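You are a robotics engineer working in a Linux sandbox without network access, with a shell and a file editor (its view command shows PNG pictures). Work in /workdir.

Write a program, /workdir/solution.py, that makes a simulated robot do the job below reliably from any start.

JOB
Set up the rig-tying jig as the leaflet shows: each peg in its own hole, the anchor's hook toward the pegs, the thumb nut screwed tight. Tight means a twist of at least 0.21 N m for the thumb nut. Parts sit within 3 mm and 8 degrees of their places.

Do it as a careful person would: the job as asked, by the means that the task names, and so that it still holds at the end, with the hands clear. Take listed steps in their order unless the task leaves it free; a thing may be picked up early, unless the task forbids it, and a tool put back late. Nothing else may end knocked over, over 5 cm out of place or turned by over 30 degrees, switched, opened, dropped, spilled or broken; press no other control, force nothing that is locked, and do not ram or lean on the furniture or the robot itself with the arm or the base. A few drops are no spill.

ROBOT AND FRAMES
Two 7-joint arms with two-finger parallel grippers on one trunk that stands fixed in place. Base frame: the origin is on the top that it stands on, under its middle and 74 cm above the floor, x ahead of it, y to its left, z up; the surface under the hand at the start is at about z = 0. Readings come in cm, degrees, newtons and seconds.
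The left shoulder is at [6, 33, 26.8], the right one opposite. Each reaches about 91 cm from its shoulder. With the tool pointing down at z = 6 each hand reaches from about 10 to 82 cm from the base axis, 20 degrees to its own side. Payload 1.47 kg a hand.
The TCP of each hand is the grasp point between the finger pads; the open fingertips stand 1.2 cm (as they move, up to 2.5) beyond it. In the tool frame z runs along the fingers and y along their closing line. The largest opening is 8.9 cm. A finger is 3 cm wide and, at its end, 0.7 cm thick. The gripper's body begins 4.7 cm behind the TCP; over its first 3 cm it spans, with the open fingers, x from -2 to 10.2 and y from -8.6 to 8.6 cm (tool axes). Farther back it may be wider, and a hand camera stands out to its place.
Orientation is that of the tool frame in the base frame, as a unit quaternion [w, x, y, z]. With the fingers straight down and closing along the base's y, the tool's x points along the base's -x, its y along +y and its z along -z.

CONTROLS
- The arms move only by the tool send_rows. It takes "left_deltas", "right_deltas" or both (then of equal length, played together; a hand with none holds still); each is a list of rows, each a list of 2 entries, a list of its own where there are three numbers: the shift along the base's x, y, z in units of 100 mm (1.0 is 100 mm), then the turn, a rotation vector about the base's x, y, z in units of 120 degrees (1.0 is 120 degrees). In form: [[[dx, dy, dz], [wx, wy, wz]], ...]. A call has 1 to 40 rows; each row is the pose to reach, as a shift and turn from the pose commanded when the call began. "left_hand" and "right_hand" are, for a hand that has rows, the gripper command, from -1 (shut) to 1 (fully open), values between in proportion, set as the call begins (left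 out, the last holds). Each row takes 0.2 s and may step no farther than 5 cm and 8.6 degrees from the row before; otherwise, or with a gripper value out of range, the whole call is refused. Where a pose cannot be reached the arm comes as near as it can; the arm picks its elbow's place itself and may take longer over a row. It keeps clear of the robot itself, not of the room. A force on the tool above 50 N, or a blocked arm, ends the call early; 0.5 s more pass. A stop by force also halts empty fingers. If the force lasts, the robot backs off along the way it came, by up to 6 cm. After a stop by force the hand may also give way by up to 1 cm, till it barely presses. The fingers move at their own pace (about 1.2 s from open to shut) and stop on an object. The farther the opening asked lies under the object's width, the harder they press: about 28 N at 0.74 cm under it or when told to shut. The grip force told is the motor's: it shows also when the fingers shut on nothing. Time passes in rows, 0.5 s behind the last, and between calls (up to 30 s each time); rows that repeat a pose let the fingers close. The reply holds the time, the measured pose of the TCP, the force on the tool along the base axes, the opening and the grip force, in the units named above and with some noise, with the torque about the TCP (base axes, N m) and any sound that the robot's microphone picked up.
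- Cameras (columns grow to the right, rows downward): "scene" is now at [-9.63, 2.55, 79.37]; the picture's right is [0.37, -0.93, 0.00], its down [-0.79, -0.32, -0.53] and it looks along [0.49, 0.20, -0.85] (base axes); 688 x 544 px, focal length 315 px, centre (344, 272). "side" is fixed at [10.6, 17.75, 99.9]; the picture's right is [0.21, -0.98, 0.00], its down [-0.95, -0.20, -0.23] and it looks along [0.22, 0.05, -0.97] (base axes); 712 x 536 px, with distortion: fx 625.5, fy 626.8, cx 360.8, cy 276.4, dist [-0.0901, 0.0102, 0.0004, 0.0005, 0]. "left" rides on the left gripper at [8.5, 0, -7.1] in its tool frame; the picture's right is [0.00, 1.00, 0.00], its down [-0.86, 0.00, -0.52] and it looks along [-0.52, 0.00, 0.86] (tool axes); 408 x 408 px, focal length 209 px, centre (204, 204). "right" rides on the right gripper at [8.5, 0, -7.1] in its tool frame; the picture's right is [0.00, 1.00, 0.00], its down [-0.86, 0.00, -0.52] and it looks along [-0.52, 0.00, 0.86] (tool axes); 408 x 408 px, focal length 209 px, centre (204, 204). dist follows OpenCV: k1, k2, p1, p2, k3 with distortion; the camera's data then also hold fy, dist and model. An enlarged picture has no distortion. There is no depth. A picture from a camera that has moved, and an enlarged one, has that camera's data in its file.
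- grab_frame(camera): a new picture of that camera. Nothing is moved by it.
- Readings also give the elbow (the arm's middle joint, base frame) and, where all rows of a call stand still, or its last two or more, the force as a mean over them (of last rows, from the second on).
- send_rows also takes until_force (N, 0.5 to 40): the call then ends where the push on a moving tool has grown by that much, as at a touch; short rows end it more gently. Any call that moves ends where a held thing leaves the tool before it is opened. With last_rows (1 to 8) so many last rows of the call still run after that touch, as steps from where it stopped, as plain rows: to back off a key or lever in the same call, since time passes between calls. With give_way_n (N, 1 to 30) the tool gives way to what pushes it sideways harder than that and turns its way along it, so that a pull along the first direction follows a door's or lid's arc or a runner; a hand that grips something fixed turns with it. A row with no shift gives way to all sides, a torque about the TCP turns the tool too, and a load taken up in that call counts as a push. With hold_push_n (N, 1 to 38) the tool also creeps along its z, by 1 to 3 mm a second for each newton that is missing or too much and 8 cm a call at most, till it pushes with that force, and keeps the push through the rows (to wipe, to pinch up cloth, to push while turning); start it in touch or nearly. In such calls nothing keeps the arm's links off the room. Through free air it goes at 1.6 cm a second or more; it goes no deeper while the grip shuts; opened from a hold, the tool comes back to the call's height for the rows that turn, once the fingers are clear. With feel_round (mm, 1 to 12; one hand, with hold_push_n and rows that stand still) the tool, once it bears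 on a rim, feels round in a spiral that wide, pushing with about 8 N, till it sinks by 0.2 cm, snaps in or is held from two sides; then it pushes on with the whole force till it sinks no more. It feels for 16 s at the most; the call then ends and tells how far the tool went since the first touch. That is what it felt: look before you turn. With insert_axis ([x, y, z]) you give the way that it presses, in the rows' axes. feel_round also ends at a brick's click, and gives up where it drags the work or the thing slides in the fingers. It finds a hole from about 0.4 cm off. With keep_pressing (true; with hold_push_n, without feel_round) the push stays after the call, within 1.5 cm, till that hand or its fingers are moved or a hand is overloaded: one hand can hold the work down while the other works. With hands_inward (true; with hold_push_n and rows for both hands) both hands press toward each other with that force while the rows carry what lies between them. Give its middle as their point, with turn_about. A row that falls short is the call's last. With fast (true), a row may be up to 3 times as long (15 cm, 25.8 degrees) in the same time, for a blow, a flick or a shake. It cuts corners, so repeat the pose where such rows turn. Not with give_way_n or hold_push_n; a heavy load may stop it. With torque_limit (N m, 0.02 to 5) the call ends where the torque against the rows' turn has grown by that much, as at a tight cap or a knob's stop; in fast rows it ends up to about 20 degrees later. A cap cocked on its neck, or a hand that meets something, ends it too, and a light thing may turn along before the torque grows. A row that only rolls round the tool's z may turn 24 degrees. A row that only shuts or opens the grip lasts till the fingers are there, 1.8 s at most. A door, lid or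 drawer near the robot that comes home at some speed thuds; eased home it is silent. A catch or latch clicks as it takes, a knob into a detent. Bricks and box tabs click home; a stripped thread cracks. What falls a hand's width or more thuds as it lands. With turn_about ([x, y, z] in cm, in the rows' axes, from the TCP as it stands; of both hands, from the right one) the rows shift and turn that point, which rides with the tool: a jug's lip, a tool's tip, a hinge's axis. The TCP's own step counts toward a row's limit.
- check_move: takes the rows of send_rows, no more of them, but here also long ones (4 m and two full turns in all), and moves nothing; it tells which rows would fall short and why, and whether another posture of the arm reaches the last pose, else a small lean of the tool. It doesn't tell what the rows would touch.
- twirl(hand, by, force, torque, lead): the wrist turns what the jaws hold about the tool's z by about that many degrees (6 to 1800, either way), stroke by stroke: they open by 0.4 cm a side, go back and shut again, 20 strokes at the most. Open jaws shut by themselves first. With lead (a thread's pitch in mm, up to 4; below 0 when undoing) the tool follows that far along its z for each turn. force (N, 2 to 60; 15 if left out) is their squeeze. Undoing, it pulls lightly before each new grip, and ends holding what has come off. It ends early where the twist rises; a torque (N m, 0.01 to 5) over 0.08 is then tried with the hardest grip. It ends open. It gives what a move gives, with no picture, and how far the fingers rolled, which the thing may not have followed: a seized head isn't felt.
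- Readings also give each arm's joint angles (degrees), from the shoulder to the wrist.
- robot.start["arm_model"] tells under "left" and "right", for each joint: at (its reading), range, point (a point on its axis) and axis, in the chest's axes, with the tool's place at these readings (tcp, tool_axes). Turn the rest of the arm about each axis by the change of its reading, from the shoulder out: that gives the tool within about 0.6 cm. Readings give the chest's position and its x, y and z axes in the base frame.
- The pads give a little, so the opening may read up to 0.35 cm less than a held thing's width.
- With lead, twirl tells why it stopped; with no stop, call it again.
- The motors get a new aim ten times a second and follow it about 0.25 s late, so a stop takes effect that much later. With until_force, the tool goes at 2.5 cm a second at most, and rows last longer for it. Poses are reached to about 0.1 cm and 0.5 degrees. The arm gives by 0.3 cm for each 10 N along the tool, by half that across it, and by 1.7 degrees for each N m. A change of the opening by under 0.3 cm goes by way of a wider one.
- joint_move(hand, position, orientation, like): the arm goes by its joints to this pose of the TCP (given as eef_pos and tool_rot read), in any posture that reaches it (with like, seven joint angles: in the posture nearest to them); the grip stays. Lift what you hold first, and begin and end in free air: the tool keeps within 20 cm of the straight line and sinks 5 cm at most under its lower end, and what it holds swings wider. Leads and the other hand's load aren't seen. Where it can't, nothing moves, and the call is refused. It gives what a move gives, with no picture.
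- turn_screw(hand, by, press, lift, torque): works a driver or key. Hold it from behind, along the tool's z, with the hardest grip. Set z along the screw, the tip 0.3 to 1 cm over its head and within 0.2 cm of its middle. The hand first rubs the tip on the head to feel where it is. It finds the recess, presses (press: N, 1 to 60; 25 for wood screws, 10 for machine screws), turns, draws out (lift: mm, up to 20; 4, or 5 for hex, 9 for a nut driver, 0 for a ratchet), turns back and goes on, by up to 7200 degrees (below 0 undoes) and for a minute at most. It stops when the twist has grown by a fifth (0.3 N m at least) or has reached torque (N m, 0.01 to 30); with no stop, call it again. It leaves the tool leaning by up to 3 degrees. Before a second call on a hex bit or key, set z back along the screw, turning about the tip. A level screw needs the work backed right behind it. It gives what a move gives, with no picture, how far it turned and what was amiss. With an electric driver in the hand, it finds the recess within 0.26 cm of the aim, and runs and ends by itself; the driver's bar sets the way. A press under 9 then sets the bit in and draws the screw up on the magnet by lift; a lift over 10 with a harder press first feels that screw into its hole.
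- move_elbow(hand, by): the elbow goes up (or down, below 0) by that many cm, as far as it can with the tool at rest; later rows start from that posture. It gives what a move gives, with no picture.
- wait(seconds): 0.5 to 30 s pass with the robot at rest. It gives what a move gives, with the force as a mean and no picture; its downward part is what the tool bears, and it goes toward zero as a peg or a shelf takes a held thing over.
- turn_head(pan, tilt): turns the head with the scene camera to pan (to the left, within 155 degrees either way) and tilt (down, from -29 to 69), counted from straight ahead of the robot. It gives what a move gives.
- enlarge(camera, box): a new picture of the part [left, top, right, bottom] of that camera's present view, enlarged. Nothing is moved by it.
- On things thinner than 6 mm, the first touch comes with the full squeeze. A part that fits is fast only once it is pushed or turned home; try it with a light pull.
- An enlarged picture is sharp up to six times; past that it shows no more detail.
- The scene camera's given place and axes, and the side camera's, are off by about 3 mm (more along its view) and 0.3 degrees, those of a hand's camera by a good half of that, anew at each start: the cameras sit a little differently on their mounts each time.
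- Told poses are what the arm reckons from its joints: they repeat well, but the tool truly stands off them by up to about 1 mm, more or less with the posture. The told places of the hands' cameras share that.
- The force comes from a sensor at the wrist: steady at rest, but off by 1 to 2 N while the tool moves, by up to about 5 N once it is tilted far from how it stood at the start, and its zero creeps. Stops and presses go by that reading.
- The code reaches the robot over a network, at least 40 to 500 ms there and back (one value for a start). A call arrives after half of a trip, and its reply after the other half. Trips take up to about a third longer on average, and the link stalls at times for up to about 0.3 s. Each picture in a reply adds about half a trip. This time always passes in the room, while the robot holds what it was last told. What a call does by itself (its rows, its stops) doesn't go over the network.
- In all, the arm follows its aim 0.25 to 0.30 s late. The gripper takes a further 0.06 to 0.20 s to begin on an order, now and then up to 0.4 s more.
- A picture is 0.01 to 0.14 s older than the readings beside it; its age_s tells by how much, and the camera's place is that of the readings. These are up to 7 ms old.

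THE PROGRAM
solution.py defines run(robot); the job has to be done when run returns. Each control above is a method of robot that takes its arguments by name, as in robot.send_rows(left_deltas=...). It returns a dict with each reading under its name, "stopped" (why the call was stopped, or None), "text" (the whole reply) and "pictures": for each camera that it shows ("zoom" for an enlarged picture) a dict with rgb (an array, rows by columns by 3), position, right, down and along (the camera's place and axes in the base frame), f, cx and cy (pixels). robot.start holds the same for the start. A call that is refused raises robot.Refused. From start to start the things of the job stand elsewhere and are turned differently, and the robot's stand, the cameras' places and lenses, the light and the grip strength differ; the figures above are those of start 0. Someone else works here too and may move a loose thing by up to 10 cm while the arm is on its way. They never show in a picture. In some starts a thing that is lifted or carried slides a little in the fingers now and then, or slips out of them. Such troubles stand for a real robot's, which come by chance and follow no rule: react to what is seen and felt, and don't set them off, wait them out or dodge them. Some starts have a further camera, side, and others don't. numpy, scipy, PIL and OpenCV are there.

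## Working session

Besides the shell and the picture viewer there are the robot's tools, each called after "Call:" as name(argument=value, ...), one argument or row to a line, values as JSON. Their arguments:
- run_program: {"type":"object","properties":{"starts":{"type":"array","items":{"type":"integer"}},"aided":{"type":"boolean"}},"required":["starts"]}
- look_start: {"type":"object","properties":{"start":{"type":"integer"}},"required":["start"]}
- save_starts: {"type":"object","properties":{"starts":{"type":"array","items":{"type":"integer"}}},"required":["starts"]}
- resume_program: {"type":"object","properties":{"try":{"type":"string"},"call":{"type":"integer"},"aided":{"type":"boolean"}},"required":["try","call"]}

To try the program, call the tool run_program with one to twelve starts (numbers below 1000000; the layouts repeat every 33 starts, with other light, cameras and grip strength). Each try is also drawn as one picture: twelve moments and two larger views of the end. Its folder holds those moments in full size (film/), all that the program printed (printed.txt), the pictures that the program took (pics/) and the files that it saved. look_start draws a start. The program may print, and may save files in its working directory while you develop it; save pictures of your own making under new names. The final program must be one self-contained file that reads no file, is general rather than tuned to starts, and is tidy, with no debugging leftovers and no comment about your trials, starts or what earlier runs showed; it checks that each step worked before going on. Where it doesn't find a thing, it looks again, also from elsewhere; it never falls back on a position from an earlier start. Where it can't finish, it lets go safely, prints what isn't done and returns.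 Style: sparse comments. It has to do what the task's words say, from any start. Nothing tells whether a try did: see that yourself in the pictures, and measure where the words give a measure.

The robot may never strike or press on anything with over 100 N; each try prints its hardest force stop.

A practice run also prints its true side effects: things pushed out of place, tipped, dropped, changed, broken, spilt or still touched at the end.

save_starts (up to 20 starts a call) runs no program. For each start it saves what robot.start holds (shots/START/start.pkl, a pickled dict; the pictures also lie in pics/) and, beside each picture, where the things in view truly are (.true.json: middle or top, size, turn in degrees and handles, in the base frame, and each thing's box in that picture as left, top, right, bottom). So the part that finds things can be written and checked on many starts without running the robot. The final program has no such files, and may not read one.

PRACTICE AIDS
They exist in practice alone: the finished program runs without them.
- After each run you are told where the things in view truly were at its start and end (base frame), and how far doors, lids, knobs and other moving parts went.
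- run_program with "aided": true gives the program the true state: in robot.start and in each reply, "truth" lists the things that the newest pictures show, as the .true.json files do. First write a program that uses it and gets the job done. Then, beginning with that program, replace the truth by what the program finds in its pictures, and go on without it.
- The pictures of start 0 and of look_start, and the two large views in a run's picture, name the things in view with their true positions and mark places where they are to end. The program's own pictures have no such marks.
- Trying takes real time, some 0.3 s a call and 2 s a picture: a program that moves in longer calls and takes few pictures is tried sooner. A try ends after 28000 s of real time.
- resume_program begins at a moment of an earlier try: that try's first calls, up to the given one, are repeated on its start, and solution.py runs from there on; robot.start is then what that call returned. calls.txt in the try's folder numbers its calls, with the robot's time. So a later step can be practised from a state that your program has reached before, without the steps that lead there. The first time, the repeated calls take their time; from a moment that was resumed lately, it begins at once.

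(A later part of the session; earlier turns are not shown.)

```bash
cd /workdir && wc -l src/*.py && cat src/a_base.py src/b_arm.py
```

```text
  146 src/a_base.py
  129 src/b_arm.py
  236 src/c_kit.py
  170 src/d_rig.py
  387 src/e_see.py
  140 src/f_plan.py
  227 src/g_eyes.py
 1435 total
"""Sets up the rig-tying jig after its leaflet. Lengths in cm, angles in degrees, poses as 4x4 matrices."""
import copy
import itertools
from functools import cached_property
from types import SimpleNamespace

import cv2
import numpy as np
from numpy.lib.stride_tricks import sliding_window_view
from scipy.sparse import csr_matrix
from scipy.spatial.transform import Rotation

X, Y, Z = np.eye(3)
HANDS = ("left", "right")


class Trouble(Exception):
    """A step did not work out; it may be tried again."""


# ---------------------------------------------------------------- geometry

def unit(v):
    return v / np.maximum(np.linalg.norm(v, axis=-1, keepdims=True), 1e-12)


def shift(x=0.0, y=0.0, z=0.0):
    pose = np.eye(4)
    pose[:3, 3] = x, y, z
    return pose


def turn(axis, angle, about=(0.0, 0.0, 0.0)):
    """Turn(s) about a line; angle may be an array."""
    a = np.radians(np.asarray(angle, float))[..., None, None]
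    k = np.cross(np.eye(3), axis)
    rot = np.eye(3) + np.sin(a) * k + (1 - np.cos(a)) * (k @ k)
    pose = np.zeros(rot.shape[:-2] + (4, 4))
    pose[..., :3, :3], pose[..., :3, 3], pose[..., 3, 3] = rot, about - rot @ about, 1
    return pose


def frame(point, z, x):
    """The pose at point with this z axis and its x axis as near to x as can be."""
    z = unit(np.asarray(z, float))
    y = unit(np.cross(z, x))
    pose = np.eye(4)
    pose[:3] = np.column_stack([np.cross(y, z), y, z, point])
    return pose


def nudge(pose, step, about):
    """Shifts a pose by step[:3] and turns it about a point by the vector step[3:] (radians)."""
    move = np.eye(4)
    move[:3, :3] = Rotation.from_rotvec(step[3:6]).as_matrix()
    move[:3, 3] = about - move[:3, :3] @ about + step[:3]
    return move @ pose


def carry(pose, points):
    return np.asarray(points) @ np.swapaxes(pose[..., :3, :3], -1, -2) + (
        pose[..., None, :3, 3] if np.ndim(points) > 1 else pose[..., :3, 3])


def inverse(pose):
    return np.linalg.inv(pose)


def angle_between(a, b):
    return np.degrees(np.arccos(np.clip(np.sum(unit(a) * unit(b), -1), -1, 1)))


def turn_between(a, b):
    return Rotation.from_matrix(b[:3, :3] @ a[:3, :3].T).as_rotvec(degrees=True)


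def heading(v):
    return np.degrees(np.arctan2(v[..., 1], v[..., 0]))


def wrap(angle, period=360.0):
    return (angle + period / 2) % period - period / 2


def balls(start, end, radius, count):
    return np.column_stack([np.linspace(start, end, count), np.full(count, radius)])


DOWN = turn(Y, 180)


def box(size, middle, paint=None):
    return SimpleNamespace(pose=shift(*middle), half=np.array(size) / 2, round=False, paint=paint)


def rod(radius, start, end, paint=None):
    """A cylinder between two points, or between two heights on the z axis."""
    start, end = (np.array(p, float) if np.ndim(p) else p * Z for p in (start, end))
    half = np.array([radius, radius, np.linalg.norm(end - start) / 2])
    return SimpleNamespace(pose=frame((start + end) / 2, end - start, [1, 0.01, 0.01]), half=half, round=True, paint=paint)


def moved(solids, pose):
    return [SimpleNamespace(**{**vars(solid), "pose": pose @ solid.pose}) for solid in solids]


def distance(solid, points):
    """Signed distance from a solid."""
    local = (points - solid.pose[:3, 3]) @ solid.pose[:3, :3]
    if solid.round:
        out = np.stack([np.hypot(local[..., 0], local[..., 1]), np.abs(local[..., 2])], -1) - solid.half[1:]
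    else:
        out = np.abs(local) - solid.half
    return np.linalg.norm(np.maximum(out, 0), axis=-1) + np.minimum(out.max(-1), 0)


def solid_gap(group, solids, enough=3.0):
    """Least gap between each set of balls (..., n, 4) and the solids, told up to enough."""
    flat = group.reshape(-1, 4)
    gap = np.full(len(flat), enough)
    for solid in solids:
        extent = np.abs(solid.pose[:3, :3]) @ solid.half + enough
        near = np.flatnonzero(flat[:, 2] - flat[:, 3] < solid.pose[2, 3] + extent[2])
        near = near[(np.abs(flat[near, :2] - solid.pose[:2, 3]) < extent[:2] + flat[near, 3:]).all(1)]
        gap[near] = np.minimum(gap[near], distance(solid, flat[near, :3]) - flat[near, 3])
    return gap.reshape(group.shape[:-1]).min(-1)


def hidden(points, eye, solids, skin=0.02):
    """Which points lie in or behind a solid, seen from eye (one place, or one for each point)."""
    covered = np.zeros(points.shape[:-1], bool)
    for solid in solids:
        start = (points - solid.pose[:3, 3]) @ solid.pose[:3, :3]
        way = (eye - points) @ solid.pose[:3, :3] + 1e-9
        half = solid.half - skin
        first, second = (-half - start) / way, (half - start) / way
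        enter, leave = np.minimum(first, second), np.maximum(first, second)
        if solid.round:
            a = np.sum(way[..., :2] ** 2, -1)
            b = np.sum(way[..., :2] * start[..., :2], -1) / a
            root = np.sqrt(np.maximum(b * b - (np.sum(start[..., :2] ** 2, -1) - half[0] ** 2) / a, 0))
            enter[..., 0], leave[..., 0] = -b - root, -b + root
        covered |= np.maximum(enter.max(-1), 0) < np.minimum(leave.min(-1), 1)
    return covered


# ---------------------------------------------------------------- the robot's body

HOME = np.array([0.0, 0, 0, 90, 0, 90, 0])
# Balls (x, y, z, radius) round the right arm's links in the posture HOME, from its shoulder.
LINK_BALLS = (
    np.array([[0, 0, -26.8, 6.4], [0, 0, -23, 5.7], [0, 0, -19, 5.2], [0, 0, -15.5, 4.8], [0, 0, -12, 4.5]]),
    np.vstack([balls([0, -1, -8], [0, -2.5, 0], 4.8, 3), [[0, 2.5, 0, 4.8]]]),
    np.vstack([balls([0, 5, 0], [0, 8.5, 0], 4.9, 2), balls([0, 8.5, 4], [0, 8.5, 12], 4.7, 3),
               balls([0, 5, 12.5], [0, 0, 12.5], 4.8, 2), [[0, 0, 17, 4.7]]]),
    np.vstack([balls([0.5, 0.5, 21.5], [5.2, 3, 29.3], 4.6, 3), [[5.2, -1.5, 29.3, 4.5]]]),
    np.vstack([balls([5.2, -6.5, 29.3], [13, -7, 37], 4.4, 3), balls([14.5, -3, 37], [16, 1.5, 37], 4.5, 2),
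               [[22, 0, 37, 4.3]]]),
    np.vstack([balls([26, 0, 37], [29, 0, 37], 4.3, 2), balls([31, -5, 37], [39.5, -7, 37], 3.6, 3)]),
    np.vstack([[[39.5, -1, 37, 3.9], [43, 0, 37, 4.3]], balls([47.1, 0, 38.5], [47.1, 0, 32], 4.1, 3)]),
)
MAST = np.vstack([[[0, 0, 0, 5.2], [0, 0, 4, 4.5], [4, 0, 9, 3.2]], balls([-1, 0, 9], [-8, 0, 75], 3.0, 18)])
# Coarse balls round the hand, in the tool frame.
HAND_BALLS = np.vstack([
    [[0, 0, -16.5, 4.1], [8.9, 0, -8.2, 2.4], [5.5, 0, -10.5, 1.5], [-4.5, 0, -10, 2.7]],
    balls([0, -2, -12.5], [0, 2, -12.5], 3.8, 2), balls([0, -2.8, -7.8], [0, 2.8, -7.8], 3.6, 3),
    balls([0, -5.8, -5], [0, 5.8, -5], 1.7, 2), balls([0, -2.6, -2.5], [0, 2.6, -2.5], 2.0, 2),
    balls([0, -1.6, 0.9], [0, 1.6, 0.9], 1.9, 2)])
FULL_OPENING = 8.9
LENS = np.array([8.5, 0.0, -7.1])
LENS_AXES = np.array([[0, 1, 0], [-0.856, 0, -0.517], [-0.517, 0, 0.856]])


def finger_tip(opening):
    """How far the fingertips stand beyond the TCP; the fingers swing on links 5.5 cm long."""
    return np.sqrt(5.5 ** 2 - (opening / 2 - 0.85) ** 2) - 2.96


def hand_points(opening):
    """Fine balls round the hand at this opening, in the tool frame; the fingers' come first."""
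    tip, inner = finger_tip(opening), opening / 2
    finger = [[x, inner + 0.35, tip - z, 0.35] for x in np.linspace(-1.25, 1.25, 5) for z in (0.35, 1, 1.8, 2.7, 3.6)]
    finger += [[x, inner + 0.9, tip - z, 0.45] for x in (-0.4, 0.4) for z in (1.2, 2, 3, 4)]
    finger += [[x, inner + 1.1, tip - 4.6, 0.7] for x in (-0.8, 0.8)]
    finger += [[0, inner + 1.1 + y, tip - 4.6 - z, 0.9] for y, z in ((1, 1), (2.2, 2), (3.3, 2.8))]
    finger = np.array(finger)
    body = [[x, y, -5.9, 1.2] for x in (-1.5, 1.5) for y in np.linspace(-4.2, 4.2, 5)]
    body += [[x, y, z, 0.5] for x, z in ((7.6, -7.9), (9.4, -7.2), (10.2, -8.6)) for y in (-0.9, 0.9)]
    body += [[-5.2, y, z, 0.5] for y in (-1.4, 1.4) for z in (-8.7, -11.4)]
    return np.vstack([finger, finger * [1, -1, 1, 1], body, HAND_BALLS[[0, 2, 4, 5, 6, 7, 8]]])


def ball_gap(a, b):
    """Least gap between the sets of balls a (..., n, 4) and b (..., m, 4)."""
    apart = np.linalg.norm(a[..., :, None, :3] - b[..., None, :, :3], axis=-1)
    return (apart - a[..., :, None, 3] - b[..., None, :, 3]).min((-1, -2))


def carry_balls(pose, group):
    centres = carry(pose, group[:, :3])
    return np.concatenate([centres, np.broadcast_to(group[:, 3:], centres.shape[:-1] + (1,))], -1)


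class Arm:
    """Kinematics and shape of one arm."""

    def __init__(self, start, hand):
        model = start["arm_model"][hand]
        self.range = np.array(model["range"])
        self.axis = unit(np.array(model["axis"]))
        self.point = np.array(model["point"]) + start["chest position"]
        tool = frame(np.add(model["tcp"], start["chest position"]), model["tool_axes"][2], model["tool_axes"][0])
        links = self.links(2 * HOME - model["at"])
        self.axis = np.array([link[:3, :3] @ a for link, a in zip(links, self.axis)])
        self.point = np.array([carry(link, p) for link, p in zip(links, self.point)])
        self.tool = links[7] @ tool
        self.shoulder = self.point[1]
        self.side = 1 if hand == "right" else -1
        self.shape = [group * [1, self.side, 1, 1] + np.append(self.shoulder, 0) for group in LINK_BALLS]
        self.shape.append(carry_balls(self.tool, HAND_BALLS))

    def links(self, joints):
        moved = [np.broadcast_to(np.eye(4), np.shape(joints)[:-1] + (4, 4))]
        for i in range(7):
            moved.append(moved[-1] @ turn(self.axis[i], joints[..., i] - HOME[i], self.point[i]))
        return moved

    def pose(self, joints):
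        return self.links(joints)[7] @ self.tool

    def body(self, joints):
        return [carry_balls(link, group) for link, group in zip(self.links(joints), self.shape)]

    def slack(self, joints):
        return np.minimum(joints - self.range[:, 0], self.range[:, 1] - joints).min(-1)

    def postures(self, pose, rolls=np.arange(-168.0, 169, 6)):
        """All joint angles that give this tool pose, at these angles of the last joint."""
        sixth = pose @ inverse(self.tool) @ turn(self.axis[6], -rolls, self.point[6])
        wrist = carry(sixth, self.point[5]) - self.shoulder
        upper, fore = (self.point[3] - self.shoulder)[::2], (self.point[5] - self.point[3])[::2]
        a, b = np.linalg.norm(upper), np.linalg.norm(fore)
        bend = (np.sum(wrist ** 2, -1) - a * a - b * b) / (2 * a * b)
        elbow = np.degrees(np.arccos(np.clip(bend, -1, 1)) - np.arccos(upper @ fore / a / b))
        fourth = turn(self.axis[3], elbow, self.point[3])
        reach, along = unit(carry(fourth, self.point[5]) - self.shoulder), unit(wrist)
        forearm = fourth[:, :3, :3] @ X
        c = np.sum(forearm * reach, -1)
        normal = unit(forearm - c[:, None] * reach)
        hinge = sixth[:, :3, :3] @ Y
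        lean = np.sum(hinge * along, -1)
        first = unit(hinge - lean[:, None] * along)
        swivel = -c * lean / np.sqrt(np.maximum((1 - c * c) * (1 - lean * lean), 1e-12))
        valid = (np.abs(bend) < 1) & (np.abs(swivel) < 1)
        found = []
        for way, flip in itertools.product((1, -1), repeat=2):
            n = swivel[:, None] * first + way * np.sqrt(np.maximum(1 - swivel ** 2, 0))[:, None] * np.cross(along, first)
            third = np.stack([along, n, np.cross(along, n)], -1) @ np.stack([reach, normal, np.cross(reach, normal)], -2)
            rest = np.swapaxes(third @ fourth[:, :3, :3], 1, 2) @ sixth[:, :3, :3]
            joints = np.degrees(np.column_stack([
                self.side * np.arctan2(flip * third[:, 1, 2], flip * third[:, 0, 2]),
                flip * np.arccos(np.clip(third[:, 2, 2], -1, 1)),
                self.side * np.arctan2(flip * third[:, 2, 1], -flip * third[:, 2, 0]), np.radians(elbow),
                self.side * np.arctan2(rest[:, 2, 1], rest[:, 1, 1]), np.arctan2(rest[:, 0, 2], rest[:, 0, 0]),
                np.radians(rolls)])) + HOME * [1, 1, 1, 1, 1, 1, 0]
            joints[:, 5] = wrap(joints[:, 5])
            found.append(joints[valid & (self.slack(joints) > 0)])
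        return np.vstack(found)

    def own_gap(self, body):
        trunk = np.concatenate(body[:3], -2)
        gaps = [ball_gap(np.concatenate(body[5:], -2), trunk), ball_gap(np.concatenate(body[6:], -2), body[3]),
                ball_gap(body[7], body[4]), ball_gap(np.concatenate(body[3:5], -2), np.concatenate(body[:2], -2)),
                ball_gap(body[7][..., 1:, :], body[5]) + 1.5, ball_gap(body[2][..., 2:, :], body[0]) + 1.5]
        return np.min(gaps, 0)
```

```bash
cd /workdir && cat src/c_kit.py src/d_rig.py
```

```text
# ---------------------------------------------------------------- the kit

# The jig's frame lies on the table under the plate's middle; x runs from the anchor to the spindle.
MAT_TOP, PLATE_TOP, SPINDLE_TOP, TENON = 1.2, 3.2, 7.2, 1.2
ANCHOR_X, GUIDE_X, SPINDLE_X = -15.8, 9.6, 14.6
HOLES = [(x, y) for y in (2.8, -2.8) for x in -12.0 + 3.6 * np.arange(6)]
THREAD_LEAD, TIGHT = 1.25, 0.21
BOARD = box((68, 32, MAT_TOP), (0, 5, MAT_TOP / 2))
PLATE = box((36, 11.6, PLATE_TOP - MAT_TOP), (0, 0, (PLATE_TOP + MAT_TOP) / 2))
SPINDLE = rod(0.4, (SPINDLE_X, 0, PLATE_TOP), (SPINDLE_X, 0, SPINDLE_TOP))
RACK = box((9.8, 15.2, 1.4), (-26.1, -0.5, 1.9))
STANDS = [rod(1.1, (7, 12, MAT_TOP), (7, 12, 2.1)), rod(1.5, (23.5, -5.5, MAT_TOP), (23.5, -5.5, 2.1))]
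SUPPORTS = [box((400, 400, 10), (0, 0, -5)), BOARD, PLATE, RACK, *STANDS,
            box((3.6, 3.6, 1.4), (-7, 12, 1.9)), box((3.6, 3.6, 1.4), (-13.5, 12, 1.9)),
            box((37.6, 13.2, 0.6), (0, 0, 1.5))]
SPARE_PEG = rod(0.9, (-29, -0.5, 2.6), (-29, -0.5, 5.9))
LEAFLET = moved([box((50, 20, 36), (0, 10, 18))], shift(0, 22, 0) @ turn(X, -32))[0]
WALL = box((400, 10, 200), (0, 46, 100))
UPRIGHT, OVER = np.eye(4), turn(Y, 180)
ON_BACK, ON_SIDES = turn(Y, -90), [turn(X, 90), turn(X, -90)]


def rims(solid, spacing):
    """Points along a solid's sharp edges, each with its piece of edge as a vector."""
    if solid.round:
        count = int(np.clip(2 * np.pi * solid.half[0] / spacing, 12, 48)) // 4 * 4
        ring = turn(Z, np.arange(count) * 360 / count)[:, :3]
        points = np.vstack([(ring[..., 0] + end * Z) * solid.half for end in (-1, 1)])
        pieces = np.vstack([ring[..., 1]] * 2) * 2 * np.pi * solid.half[0] / count
    else:
        points, pieces = [], []
        for axis, a, b in itertools.product(range(3), (-1, 1), (-1, 1)):
            count = int(np.clip(2 * solid.half[axis] / spacing, 2, 60))
            points += [np.roll([t, a, b], axis) * solid.half for t in (np.arange(count) + 0.5) * 2 / count - 1]
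            pieces += [np.eye(3)[axis] * 2 * solid.half[axis] / count] * count
    return carry(solid.pose, points), np.array(pieces) @ solid.pose[:3, :3].T


def skin(solid, spacing=0.35):
    """Points spread over a solid's surface, each with its piece of surface as a normal vector."""
    counts = np.ceil(2 * solid.half / spacing).astype(int)
    cell = 2 * solid.half / counts
    lines = [(np.arange(count) + 0.5) * step - half for count, step, half in zip(counts, cell, solid.half)]
    points, normals = [], []
    for axis, side in itertools.product([2] if solid.round else range(3), (-1, 1)):
        face = np.array(list(itertools.product(*[[side * solid.half[i]] if i == axis else lines[i] for i in range(3)])))
        face = face[np.hypot(face[:, 0], face[:, 1]) < (solid.half[0] - 0.04 if solid.round else np.inf)]
        points.append(face)
        normals.append(np.tile(side * np.eye(3)[axis] * cell.prod() / cell[axis], (len(face), 1)))
    if solid.round:
        ring = turn(Z, np.linspace(0, 360, 3 * counts[0], endpoint=False))[:, :3, 0]
        points += [ring * solid.half + z * Z for z in lines[2]]
        normals += [ring * 2 * np.pi * solid.half[0] / len(ring) * cell[2]] * counts[2]
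    return carry(solid.pose, np.vstack(points)), np.vstack(normals) @ solid.pose[:3, :3].T


class Shape:
    """The edges and painted faces of a set of solids; a later solid paints over an earlier one."""

    def __init__(self, solids, spacing=0.25):
        self.solids = solids
        self.edge, pieces = map(np.vstack, zip(*[rims(solid, spacing) for solid in solids]))
        self.height = self.edge[:, 2].max()
        self.middle = Z * self.height / 2
        self.radius = np.linalg.norm(self.edge - self.middle, axis=1).max()
        cores = []
        for solid in solids:
            count = int(np.round(2 * solid.half[2] / spacing)) * solid.round
            for share, side in itertools.product((np.arange(count) + 0.5) * 2 / max(count, 1) - 1, (-1, 1)):
                way = solid.pose[:3, 2] * solid.half[2]
                cores.append([*(solid.pose[:3, 3] + share * way), *(2 * way / count), side * solid.half[0]])
        self.cores = np.array(cores).reshape(-1, 7)
        self.pieces = np.vstack([pieces, self.cores[:, 3:6]])
        self.faces = {}
        for i, solid in enumerate(solids):
            if solid.paint:
                face = np.hstack(skin(solid))
                for later in solids[i + 1:]:
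                    face = face[distance(later, face[:, :3]) > 0.01]
                self.faces[solid.paint] = np.vstack([self.faces.get(solid.paint, face[:0]), face])

    def outline(self, poses, view, cover=()):
        """Edge points in the shape's frame, their pixels, the edges' normals there and their visible lengths."""
        eye = carry(inverse(poses), view.eye)[..., None, :]
        core, along, radius = self.cores[:, :3], unit(self.cores[:, 3:6]), self.cores[:, 6:]
        across = np.cross(along, eye - core)
        lean = np.clip(radius / np.maximum(np.linalg.norm(across, axis=-1, keepdims=True), 1e-6), -1, 1)
        flank = core + radius * (unit(across) * np.sqrt(1 - lean ** 2) + np.cross(unit(across), along) * lean)
        points = np.concatenate([np.broadcast_to(self.edge, flank.shape[:-2] + self.edge.shape), flank], -2)
        placed = carry(poses, points)
        pixels = view.pixels(placed)
        way = view.pixels(carry(poses, points + self.pieces)) - pixels
        shown = view.shows(pixels) & ~hidden(points, eye, self.solids) & ~hidden(placed, view.eye, cover)
        length = np.linalg.norm(way, axis=-1) / view.scale(placed) * shown
        return points, pixels, unit(way[..., ::-1] * [1, -1]), length

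    def patches(self, paint, poses, view, cover=()):
        """Pixels of the faces with this paint, and their visible areas; metal shows its colour only from above."""
        spots, normals = self.faces[paint][:, :3], self.faces[paint][:, 3:]
        eye = carry(inverse(poses), view.eye)[..., None, :]
        placed = carry(poses, spots)
        pixels = view.pixels(placed)
        area = np.maximum(np.sum(normals * unit(eye - spots), -1), 0) * view.shows(pixels)
        area *= ~hidden(np.broadcast_to(spots, placed.shape), eye, self.solids) & ~hidden(placed, view.eye, cover)
        if paint in ("steel", "brass"):
            area *= np.where(poses[..., 2, :3] @ unit(normals).T > 0.5, 1, 0.3 * (paint == "brass"))
        return pixels, area * np.clip(25 / np.linalg.norm(normals, axis=1).sum(), 1.5, 7)


class Kind(Shape):
    """A kind of part. Its frame lies at its foot, with z up when it is fitted."""

    def __init__(self, name, solids, pinches, rests, turns=0, depth=1.0, squeeze=1.0):
        super().__init__(solids)
        self.name, self.rests, self.depth, self.squeeze = name, rests, depth, squeeze
        self.pinches = [(np.array(point, float), axis, width) for point, axis, width in pinches]
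        self.round = turns == 0
        self.twins = turn(Z, np.arange(0, 360, 360 / (turns or 24)))
        self.flat = self.height < 0.4
        self.reversible = self.round and not any(rest is OVER for rest in rests)

    def lowest(self, poses):
        return (poses[..., 2, :3] @ self.edge.T).min(-1) + poses[..., 2, 3]

    def nearest(self, pose, other):
        """Of the poses that look like this one, the nearest to another."""
        if self.reversible and pose[:3, 2] @ other[:3, 2] < 0:
            pose = pose @ turn(Y, 180, self.middle)
        if self.round:
            return frame(pose[:3, 3], pose[:3, 2], np.cross(other[:3, 1], pose[:3, 2]) + 1e-6)
        return max(pose @ self.twins, key=lambda twin: np.sum(twin[:3, :3] * other[:3, :3]))


def peg(colour):
    solids = [rod(0.4, 0.15, 1.23, colour), rod(0.7, 1.23, 2.2, colour), rod(0.46, 2.38, 2.73, colour),
              rod(0.7, 2.94, 4.46, colour), rod(0.28, 0, 0.15)]
    return Kind(f"{colour} peg", solids, [((0, 0, 3.7), Y, 1.4)], [UPRIGHT, ON_BACK, OVER], depth=1.5)


def washer(name, radius, thickness, paint):
    solids = [rod(radius, 0, thickness, paint), rod(0.53, 0, thickness)]
    return Kind(name, solids, [((0, 0, thickness / 2), Y, 2 * radius)], [UPRIGHT], depth=0.5, squeeze=0.45)


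PEGS = {colour: peg(colour) for colour in ("red", "yellow", "blue")}
ANCHOR = Kind(
    "anchor",
    [box((1.35, 1.35, 1.24), (0, 0, 0.62)), box((1.96, 1.96, 3.04), (0, 0, 2.76), "steel"),
     rod(0.2, (1, 0, 2.55), (1.78, 0, 2.55), "brass"), rod(0.2, (1.78, 0, 2.57), (2.08, 0, 2.92), "brass"),
     rod(0.2, (2.1, 0, 2.92), (2.1, 0, 3.64), "brass")],
    [((0, 0, 3.2), Y, 2.0), ((0, 0, 3.2), -Y, 2.0), ((0.65, 0, 3.25), X, 3.3), ((0.65, 0, 3.25), -X, 3.3)],
    [UPRIGHT, ON_BACK, *ON_SIDES, OVER], turns=1, depth=1.2)
GUIDE = Kind(
    "guide",
    [box((0.97, 0.97, 1.22), (0, 0, 0.61), "black"), box((1.56, 1.56, 2.38), (0, 0, 2.41), "black"),
     rod(0.74, (-0.2, 0, 4.33), (0.2, 0, 4.33), "white"), rod(0.41, (-0.2, 0, 4.33), (0.2, 0, 4.33))],
    [((0, 0, 2.8), Y, 1.6), ((0, 0, 2.8), X, 1.6)], [UPRIGHT, ON_BACK, ON_SIDES[0]], turns=2, depth=0.8)
FELT = washer("felt pad", 2.0, 0.3, "red")
DISC = washer("brake disc", 1.6, 0.2, "steel")
SPOOL = Kind(
    "spool",
    [rod(2.7, 0, 0.2, "black"), rod(2.55, 0.2, 2.0), rod(2.7, 2.0, 2.2, "black"), rod(2.2, 0, 2.2, "green"),
     rod(0.9, 0, 2.2, "black"), rod(0.55, 0, 2.2)],
    [((0, 0, 1.1), Y, 5.4)], [UPRIGHT, ON_BACK], depth=1.2)
NUT = Kind(
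    "thumb nut", [rod(0.7, 0, 0.5), rod(1.48, 0.5, 1.5, "brass"), rod(0.43, 0, 1.5)],
    [((0, 0, 1.0), Y, 3.0)], [UPRIGHT, ON_BACK, OVER], depth=0.8)
JIG = Shape([PLATE, SPINDLE, box((1.47, 1.47, 0.2), (ANCHOR_X, 0, PLATE_TOP - 0.1)),
             box((1.07, 1.07, 0.2), (GUIDE_X, 0, PLATE_TOP - 0.1)),
             *[rod(0.43, (x, y, PLATE_TOP - 0.1), (x, y, PLATE_TOP)) for x, y in HOLES]])


def seats(pegs):
    """The steps in the leaflet's order: what goes where, and at what height its foot meets the jig."""
    sunk = PLATE_TOP - TENON
    steps = [(ANCHOR, ANCHOR_X, 0, sunk), (GUIDE, GUIDE_X, 0, sunk)]
    steps += [(PEGS[colour], x, y, sunk) for (x, y), colour in sorted(pegs.items())]
    height = PLATE_TOP
    for kind in (FELT, SPOOL, DISC, NUT):
        steps.append((kind, SPINDLE_X, 0, height))
        height += kind.height
    return [SimpleNamespace(kind=kind, pose=shift(x, y, z), entry=PLATE_TOP if z == sunk else SPINDLE_TOP, filled=False)
            for kind, x, y, z in steps]


class Bench:
    """Where the jig and the parts are believed to be."""

    def __init__(self):
        self.jig = None
        self.seats = []
        self.loose = []

    def missing(self, kind):
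        """How many parts of a kind are neither fitted nor found."""
        return (sum(seat.kind is kind and not seat.filled for seat in self.seats)
                - sum(part.kind is kind for part in self.loose))

    def fitted(self):
        return [SimpleNamespace(kind=seat.kind, pose=self.jig @ seat.pose) for seat in self.seats if seat.filled]

    def forget(self, part):
        self.loose = [other for other in self.loose if other is not part]

    def supports(self):
        return moved(SUPPORTS, self.jig)

    def things(self, but=None):
        solids = moved([SPINDLE, SPARE_PEG, LEAFLET], self.jig)
        for part in self.loose + self.fitted():
            if part is not but:
                solids += moved([solid for solid in part.kind.solids if solid.half.max() > 0.3], part.pose)
        return solids

    def room(self):
        """What an arm on its way keeps clear of."""
        low = box((400, 400, 20), (0, 0, SPINDLE_TOP + 0.3 - 10))
        if self.jig is None:
            return [low, box((40, 400, 28), (66, 0, 14))]
        return [low] + moved([LEAFLET, WALL], self.jig)

    def height(self, points):
        """Height of the surface under these points."""
        local = carry(inverse(self.jig), points)
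        height = np.zeros(local.shape[:-1])
        for solid in SUPPORTS[1:-1]:
            level = np.concatenate([local[..., :2], np.full_like(local[..., :1], solid.pose[2, 3])], -1)
            height = np.maximum(height, (distance(solid, level) < 0) * (solid.pose[2, 3] + solid.half[2]))
        return height

    def within(self, points):
        """Which points lie where a loose part may be."""
        local = carry(inverse(self.jig), points)
        return (np.abs(local[..., 0]) < 60) & (local[..., 1] < 22.5) & (points[..., 0] > -5)


# ---------------------------------------------------------------- moving

PARKED = np.array([70.0, -15, -160, 105, 0, 60, 0])
EASY = np.array([40.0, 0, 0, 100, 0, 75, 0])
TRAVEL_HEIGHT = 9.2


class Rig:
    """The robot with its newest readings; one hand works while the other is parked."""

    def __init__(self, robot, bench):
        self.robot, self.bench, self.now = robot, bench, robot.start
        self.arms = {hand: Arm(robot.start, hand) for hand in HANDS}
        self.parked = {hand: np.vstack(arm.body(PARKED)) for hand, arm in self.arms.items()}
        self.load = {hand: np.zeros((0, 4)) for hand in HANDS}

    def call(self, name, **arguments):
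        try:
            reply = getattr(self.robot, name)(**arguments)
        except self.robot.Refused as refusal:
            raise Trouble(f"{name} was refused ({refusal})") from None
        if "left_eef_pos" in reply:
            self.now = reply
        if "left the tool" in (reply.get("stopped") or ""):
            raise Trouble("a part slipped out of the fingers")
        return reply

    def pose(self, hand):
        pose = shift(*self.now[f"{hand}_eef_pos"])
        pose[:3, :3] = Rotation.from_quat(np.roll(self.now[f"{hand}_tool_rot"], -1)).as_matrix()
        return pose

    def joints(self, hand):
        return np.array(self.now[f"{hand}_joint angles"], float)

    def opening(self, hand):
        return self.now[f"{hand}_grip_width"]

    def squeezing(self, hand):
        return self.now[f"{hand}_finger_force"] > 2.5

    def rows(self, hand, pose, step):
        here = self.pose(hand)
        way, spin = pose[:3, 3] - here[:3, 3], turn_between(here, pose)
        count = int(min(max(np.linalg.norm(way) / step, np.linalg.norm(spin) / 5) + 1, 38))
        return [[(way * share / 10).tolist(), (spin * share / 120).tolist()] for share in np.arange(1, count + 1) / count]

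    def can_slide(self, hand, pose):
        return "short" not in self.call("check_move", **{f"{hand}_deltas": self.rows(hand, pose, 2.0)})["text"]

    def slide(self, hand, pose, step=2.0, **options):
        """Moves the tool in a straight line; tells whether it got there."""
        rows = self.rows(hand, pose, step)
        reply = self.call("send_rows", **{f"{hand}_deltas": rows + rows[-1:]}, **options)
        return not reply["stopped"] and np.linalg.norm(self.pose(hand)[:3, 3] - pose[:3, 3]) < 0.3

    def stay(self, hand, rows=2, **options):
        return self.call("send_rows", **{f"{hand}_deltas": [[[0, 0, 0], [0, 0, 0]]] * rows}, **options)

    def set_opening(self, hand, width):
        self.stay(hand, 1, **{f"{hand}_hand": float(np.clip(2 * width / FULL_OPENING - 1, -1, 1))})

    def hover(self, hand, pose, load=None):
        """The pose above this one from which the hand may travel."""
        group = carry_balls(pose, np.vstack([HAND_BALLS, self.load[hand] if load is None else load]))
        return shift(z=max(TRAVEL_HEIGHT - (group[:, 2] - group[:, 3]).min(), 0)) @ pose

    def rise(self, hand):
        here = self.pose(hand)
        above = self.hover(hand, here)
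        if above[2, 3] > here[2, 3] + 0.3:
            self.slide(hand, above)

    def robot_gap(self, hand, body, other):
        moving = np.concatenate(body[2:], -2)
        return np.min([self.arms[hand].own_gap(body), ball_gap(moving, other), ball_gap(moving, MAST) + 2.5], 0)

    def posture(self, hand, pose, near, spread=None):
        """The best joint angles for a pose, with their cost; None where it can't be reached."""
        arm = self.arms[hand]
        found = arm.postures(pose)
        if spread:
            found = found[np.abs(found - near).max(1) < spread]
        cost = (np.abs(found - near) @ [3, 3, 3, 3, 2, 2, 1.5] + np.abs(found - EASY) @ [0, 0, 4, 0, 2, 0, 0]) / 1000
        cost += np.maximum(25 - arm.slack(found), 0) ** 2 / 150 + np.maximum(25 - found[:, 3], 0) / 10
        order = np.argsort(cost)[:60]
        if len(order) == 0:
            return None
        found, cost = found[order], cost[order]
        body = arm.body(found)
        gap = self.robot_gap(hand, body, self.parked[other_hand(hand)])
        clear = solid_gap(np.concatenate(body[2:7], -2), self.bench.room())
        cost += np.maximum(5 - gap, 0) * 0.6 + np.maximum(3 - clear, 0) * 0.5 + np.where((gap < 1.5) | (clear < -1), np.inf, 0)
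        best = cost.argmin()
        return SimpleNamespace(joints=found[best], cost=cost[best]) if cost[best] < np.inf else None

    def gaps(self, hand, joints):
        """Gaps to the robot and to the room at each of these postures."""
        arm, other = self.arms[hand], other_hand(hand)
        body = arm.body(joints)
        moving = np.concatenate(body[2:] + [carry_balls(arm.pose(joints), self.load[hand])], -2)
        return np.stack([self.robot_gap(hand, body, np.vstack(self.arms[other].body(self.joints(other)))),
                         solid_gap(moving, self.bench.room())], -1)

    def route(self, hand, goal):
        """Postures that lead to the goal by straight moves of the joints."""
        start, arm = self.joints(hand), self.arms[hand]
        needed = np.minimum(self.gaps(hand, np.array([start, goal])).min(0) - 0.4, [3.0, 0.8])

        def free(a, b):
            return (self.gaps(hand, np.linspace(a, b, int(np.abs(a - b).max() / 6) + 3)) >= needed).all()

        if free(start, goal):
            return [goal]
        chance = np.random.default_rng(int(self.now["t"] * 10))
        for spread in (8, 15, 25, 40, 60):
            stops = start + chance.uniform(0.1, 0.9, (150, 1)) * (goal - start) + chance.normal(0, spread, (150, 7))
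            stops = stops[(arm.slack(stops) > 8) & (self.gaps(hand, stops) > [3.5, 2.5]).all(1)]
            stops = stops[np.argsort(np.linalg.norm(stops - start, axis=1) + np.linalg.norm(stops - goal, axis=1))][:25]
            firsts, lasts = [], []
            for stop in stops:
                first, last = free(start, stop), free(stop, goal)
                if first and last:
                    return [stop, goal]
                firsts, lasts = firsts + [stop] * int(first), lasts + [stop] * int(last)
            for first, last in itertools.product(firsts[:5], lasts[:5]):
                if free(first, last):
                    return [first, last, goal]
        raise Trouble(f"no way was found for the {hand} arm")

    def swing(self, hand, joints, pose=None):
        """One straight move of the joints, in pieces where the tool's path bends much."""
        path = self.arms[hand].pose(np.linspace(self.joints(hand), joints, 9))
        points = path[:, :3, 3]
        bend = np.linalg.norm(points - np.linspace(points[0], points[-1], 9), axis=1).max()
        if bend > 14 or points[:, 2].min() < points[[0, -1], 2].min() - 3.5:
            self.swing(hand, (self.joints(hand) + joints) / 2)
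            return self.swing(hand, joints, pose)
        pose = path[-1] if pose is None else pose
        reply = self.call("joint_move", hand=hand, position=pose[:3, 3].tolist(), like=joints.tolist(),
                          orientation=np.roll(Rotation.from_matrix(pose[:3, :3]).as_quat(), 1).tolist())
        if np.linalg.norm(self.pose(hand)[:3, 3] - pose[:3, 3]) > 2:
            raise Trouble(f"the {hand} arm was held up ({reply['stopped']})")

    def travel(self, hand, joints, pose=None):
        self.rise(hand)
        *stops, goal = self.route(hand, joints)
        for stop in stops:
            self.swing(hand, stop)
        self.swing(hand, goal, pose)

    def body(self):
        return np.vstack([MAST] + [group for hand, arm in self.arms.items() for group in arm.body(self.joints(hand))])

    def is_parked(self, hand):
        return np.abs(self.joints(hand) - PARKED).max() < 20

    def park(self, hand):
        if not self.is_parked(hand):
            self.travel(hand, PARKED)

    def go(self, hand, pose, joints):
        self.park(other_hand(hand))
        self.travel(hand, joints, pose)


def other_hand(hand):
    return HANDS[1 - HANDS.index(hand)]
```

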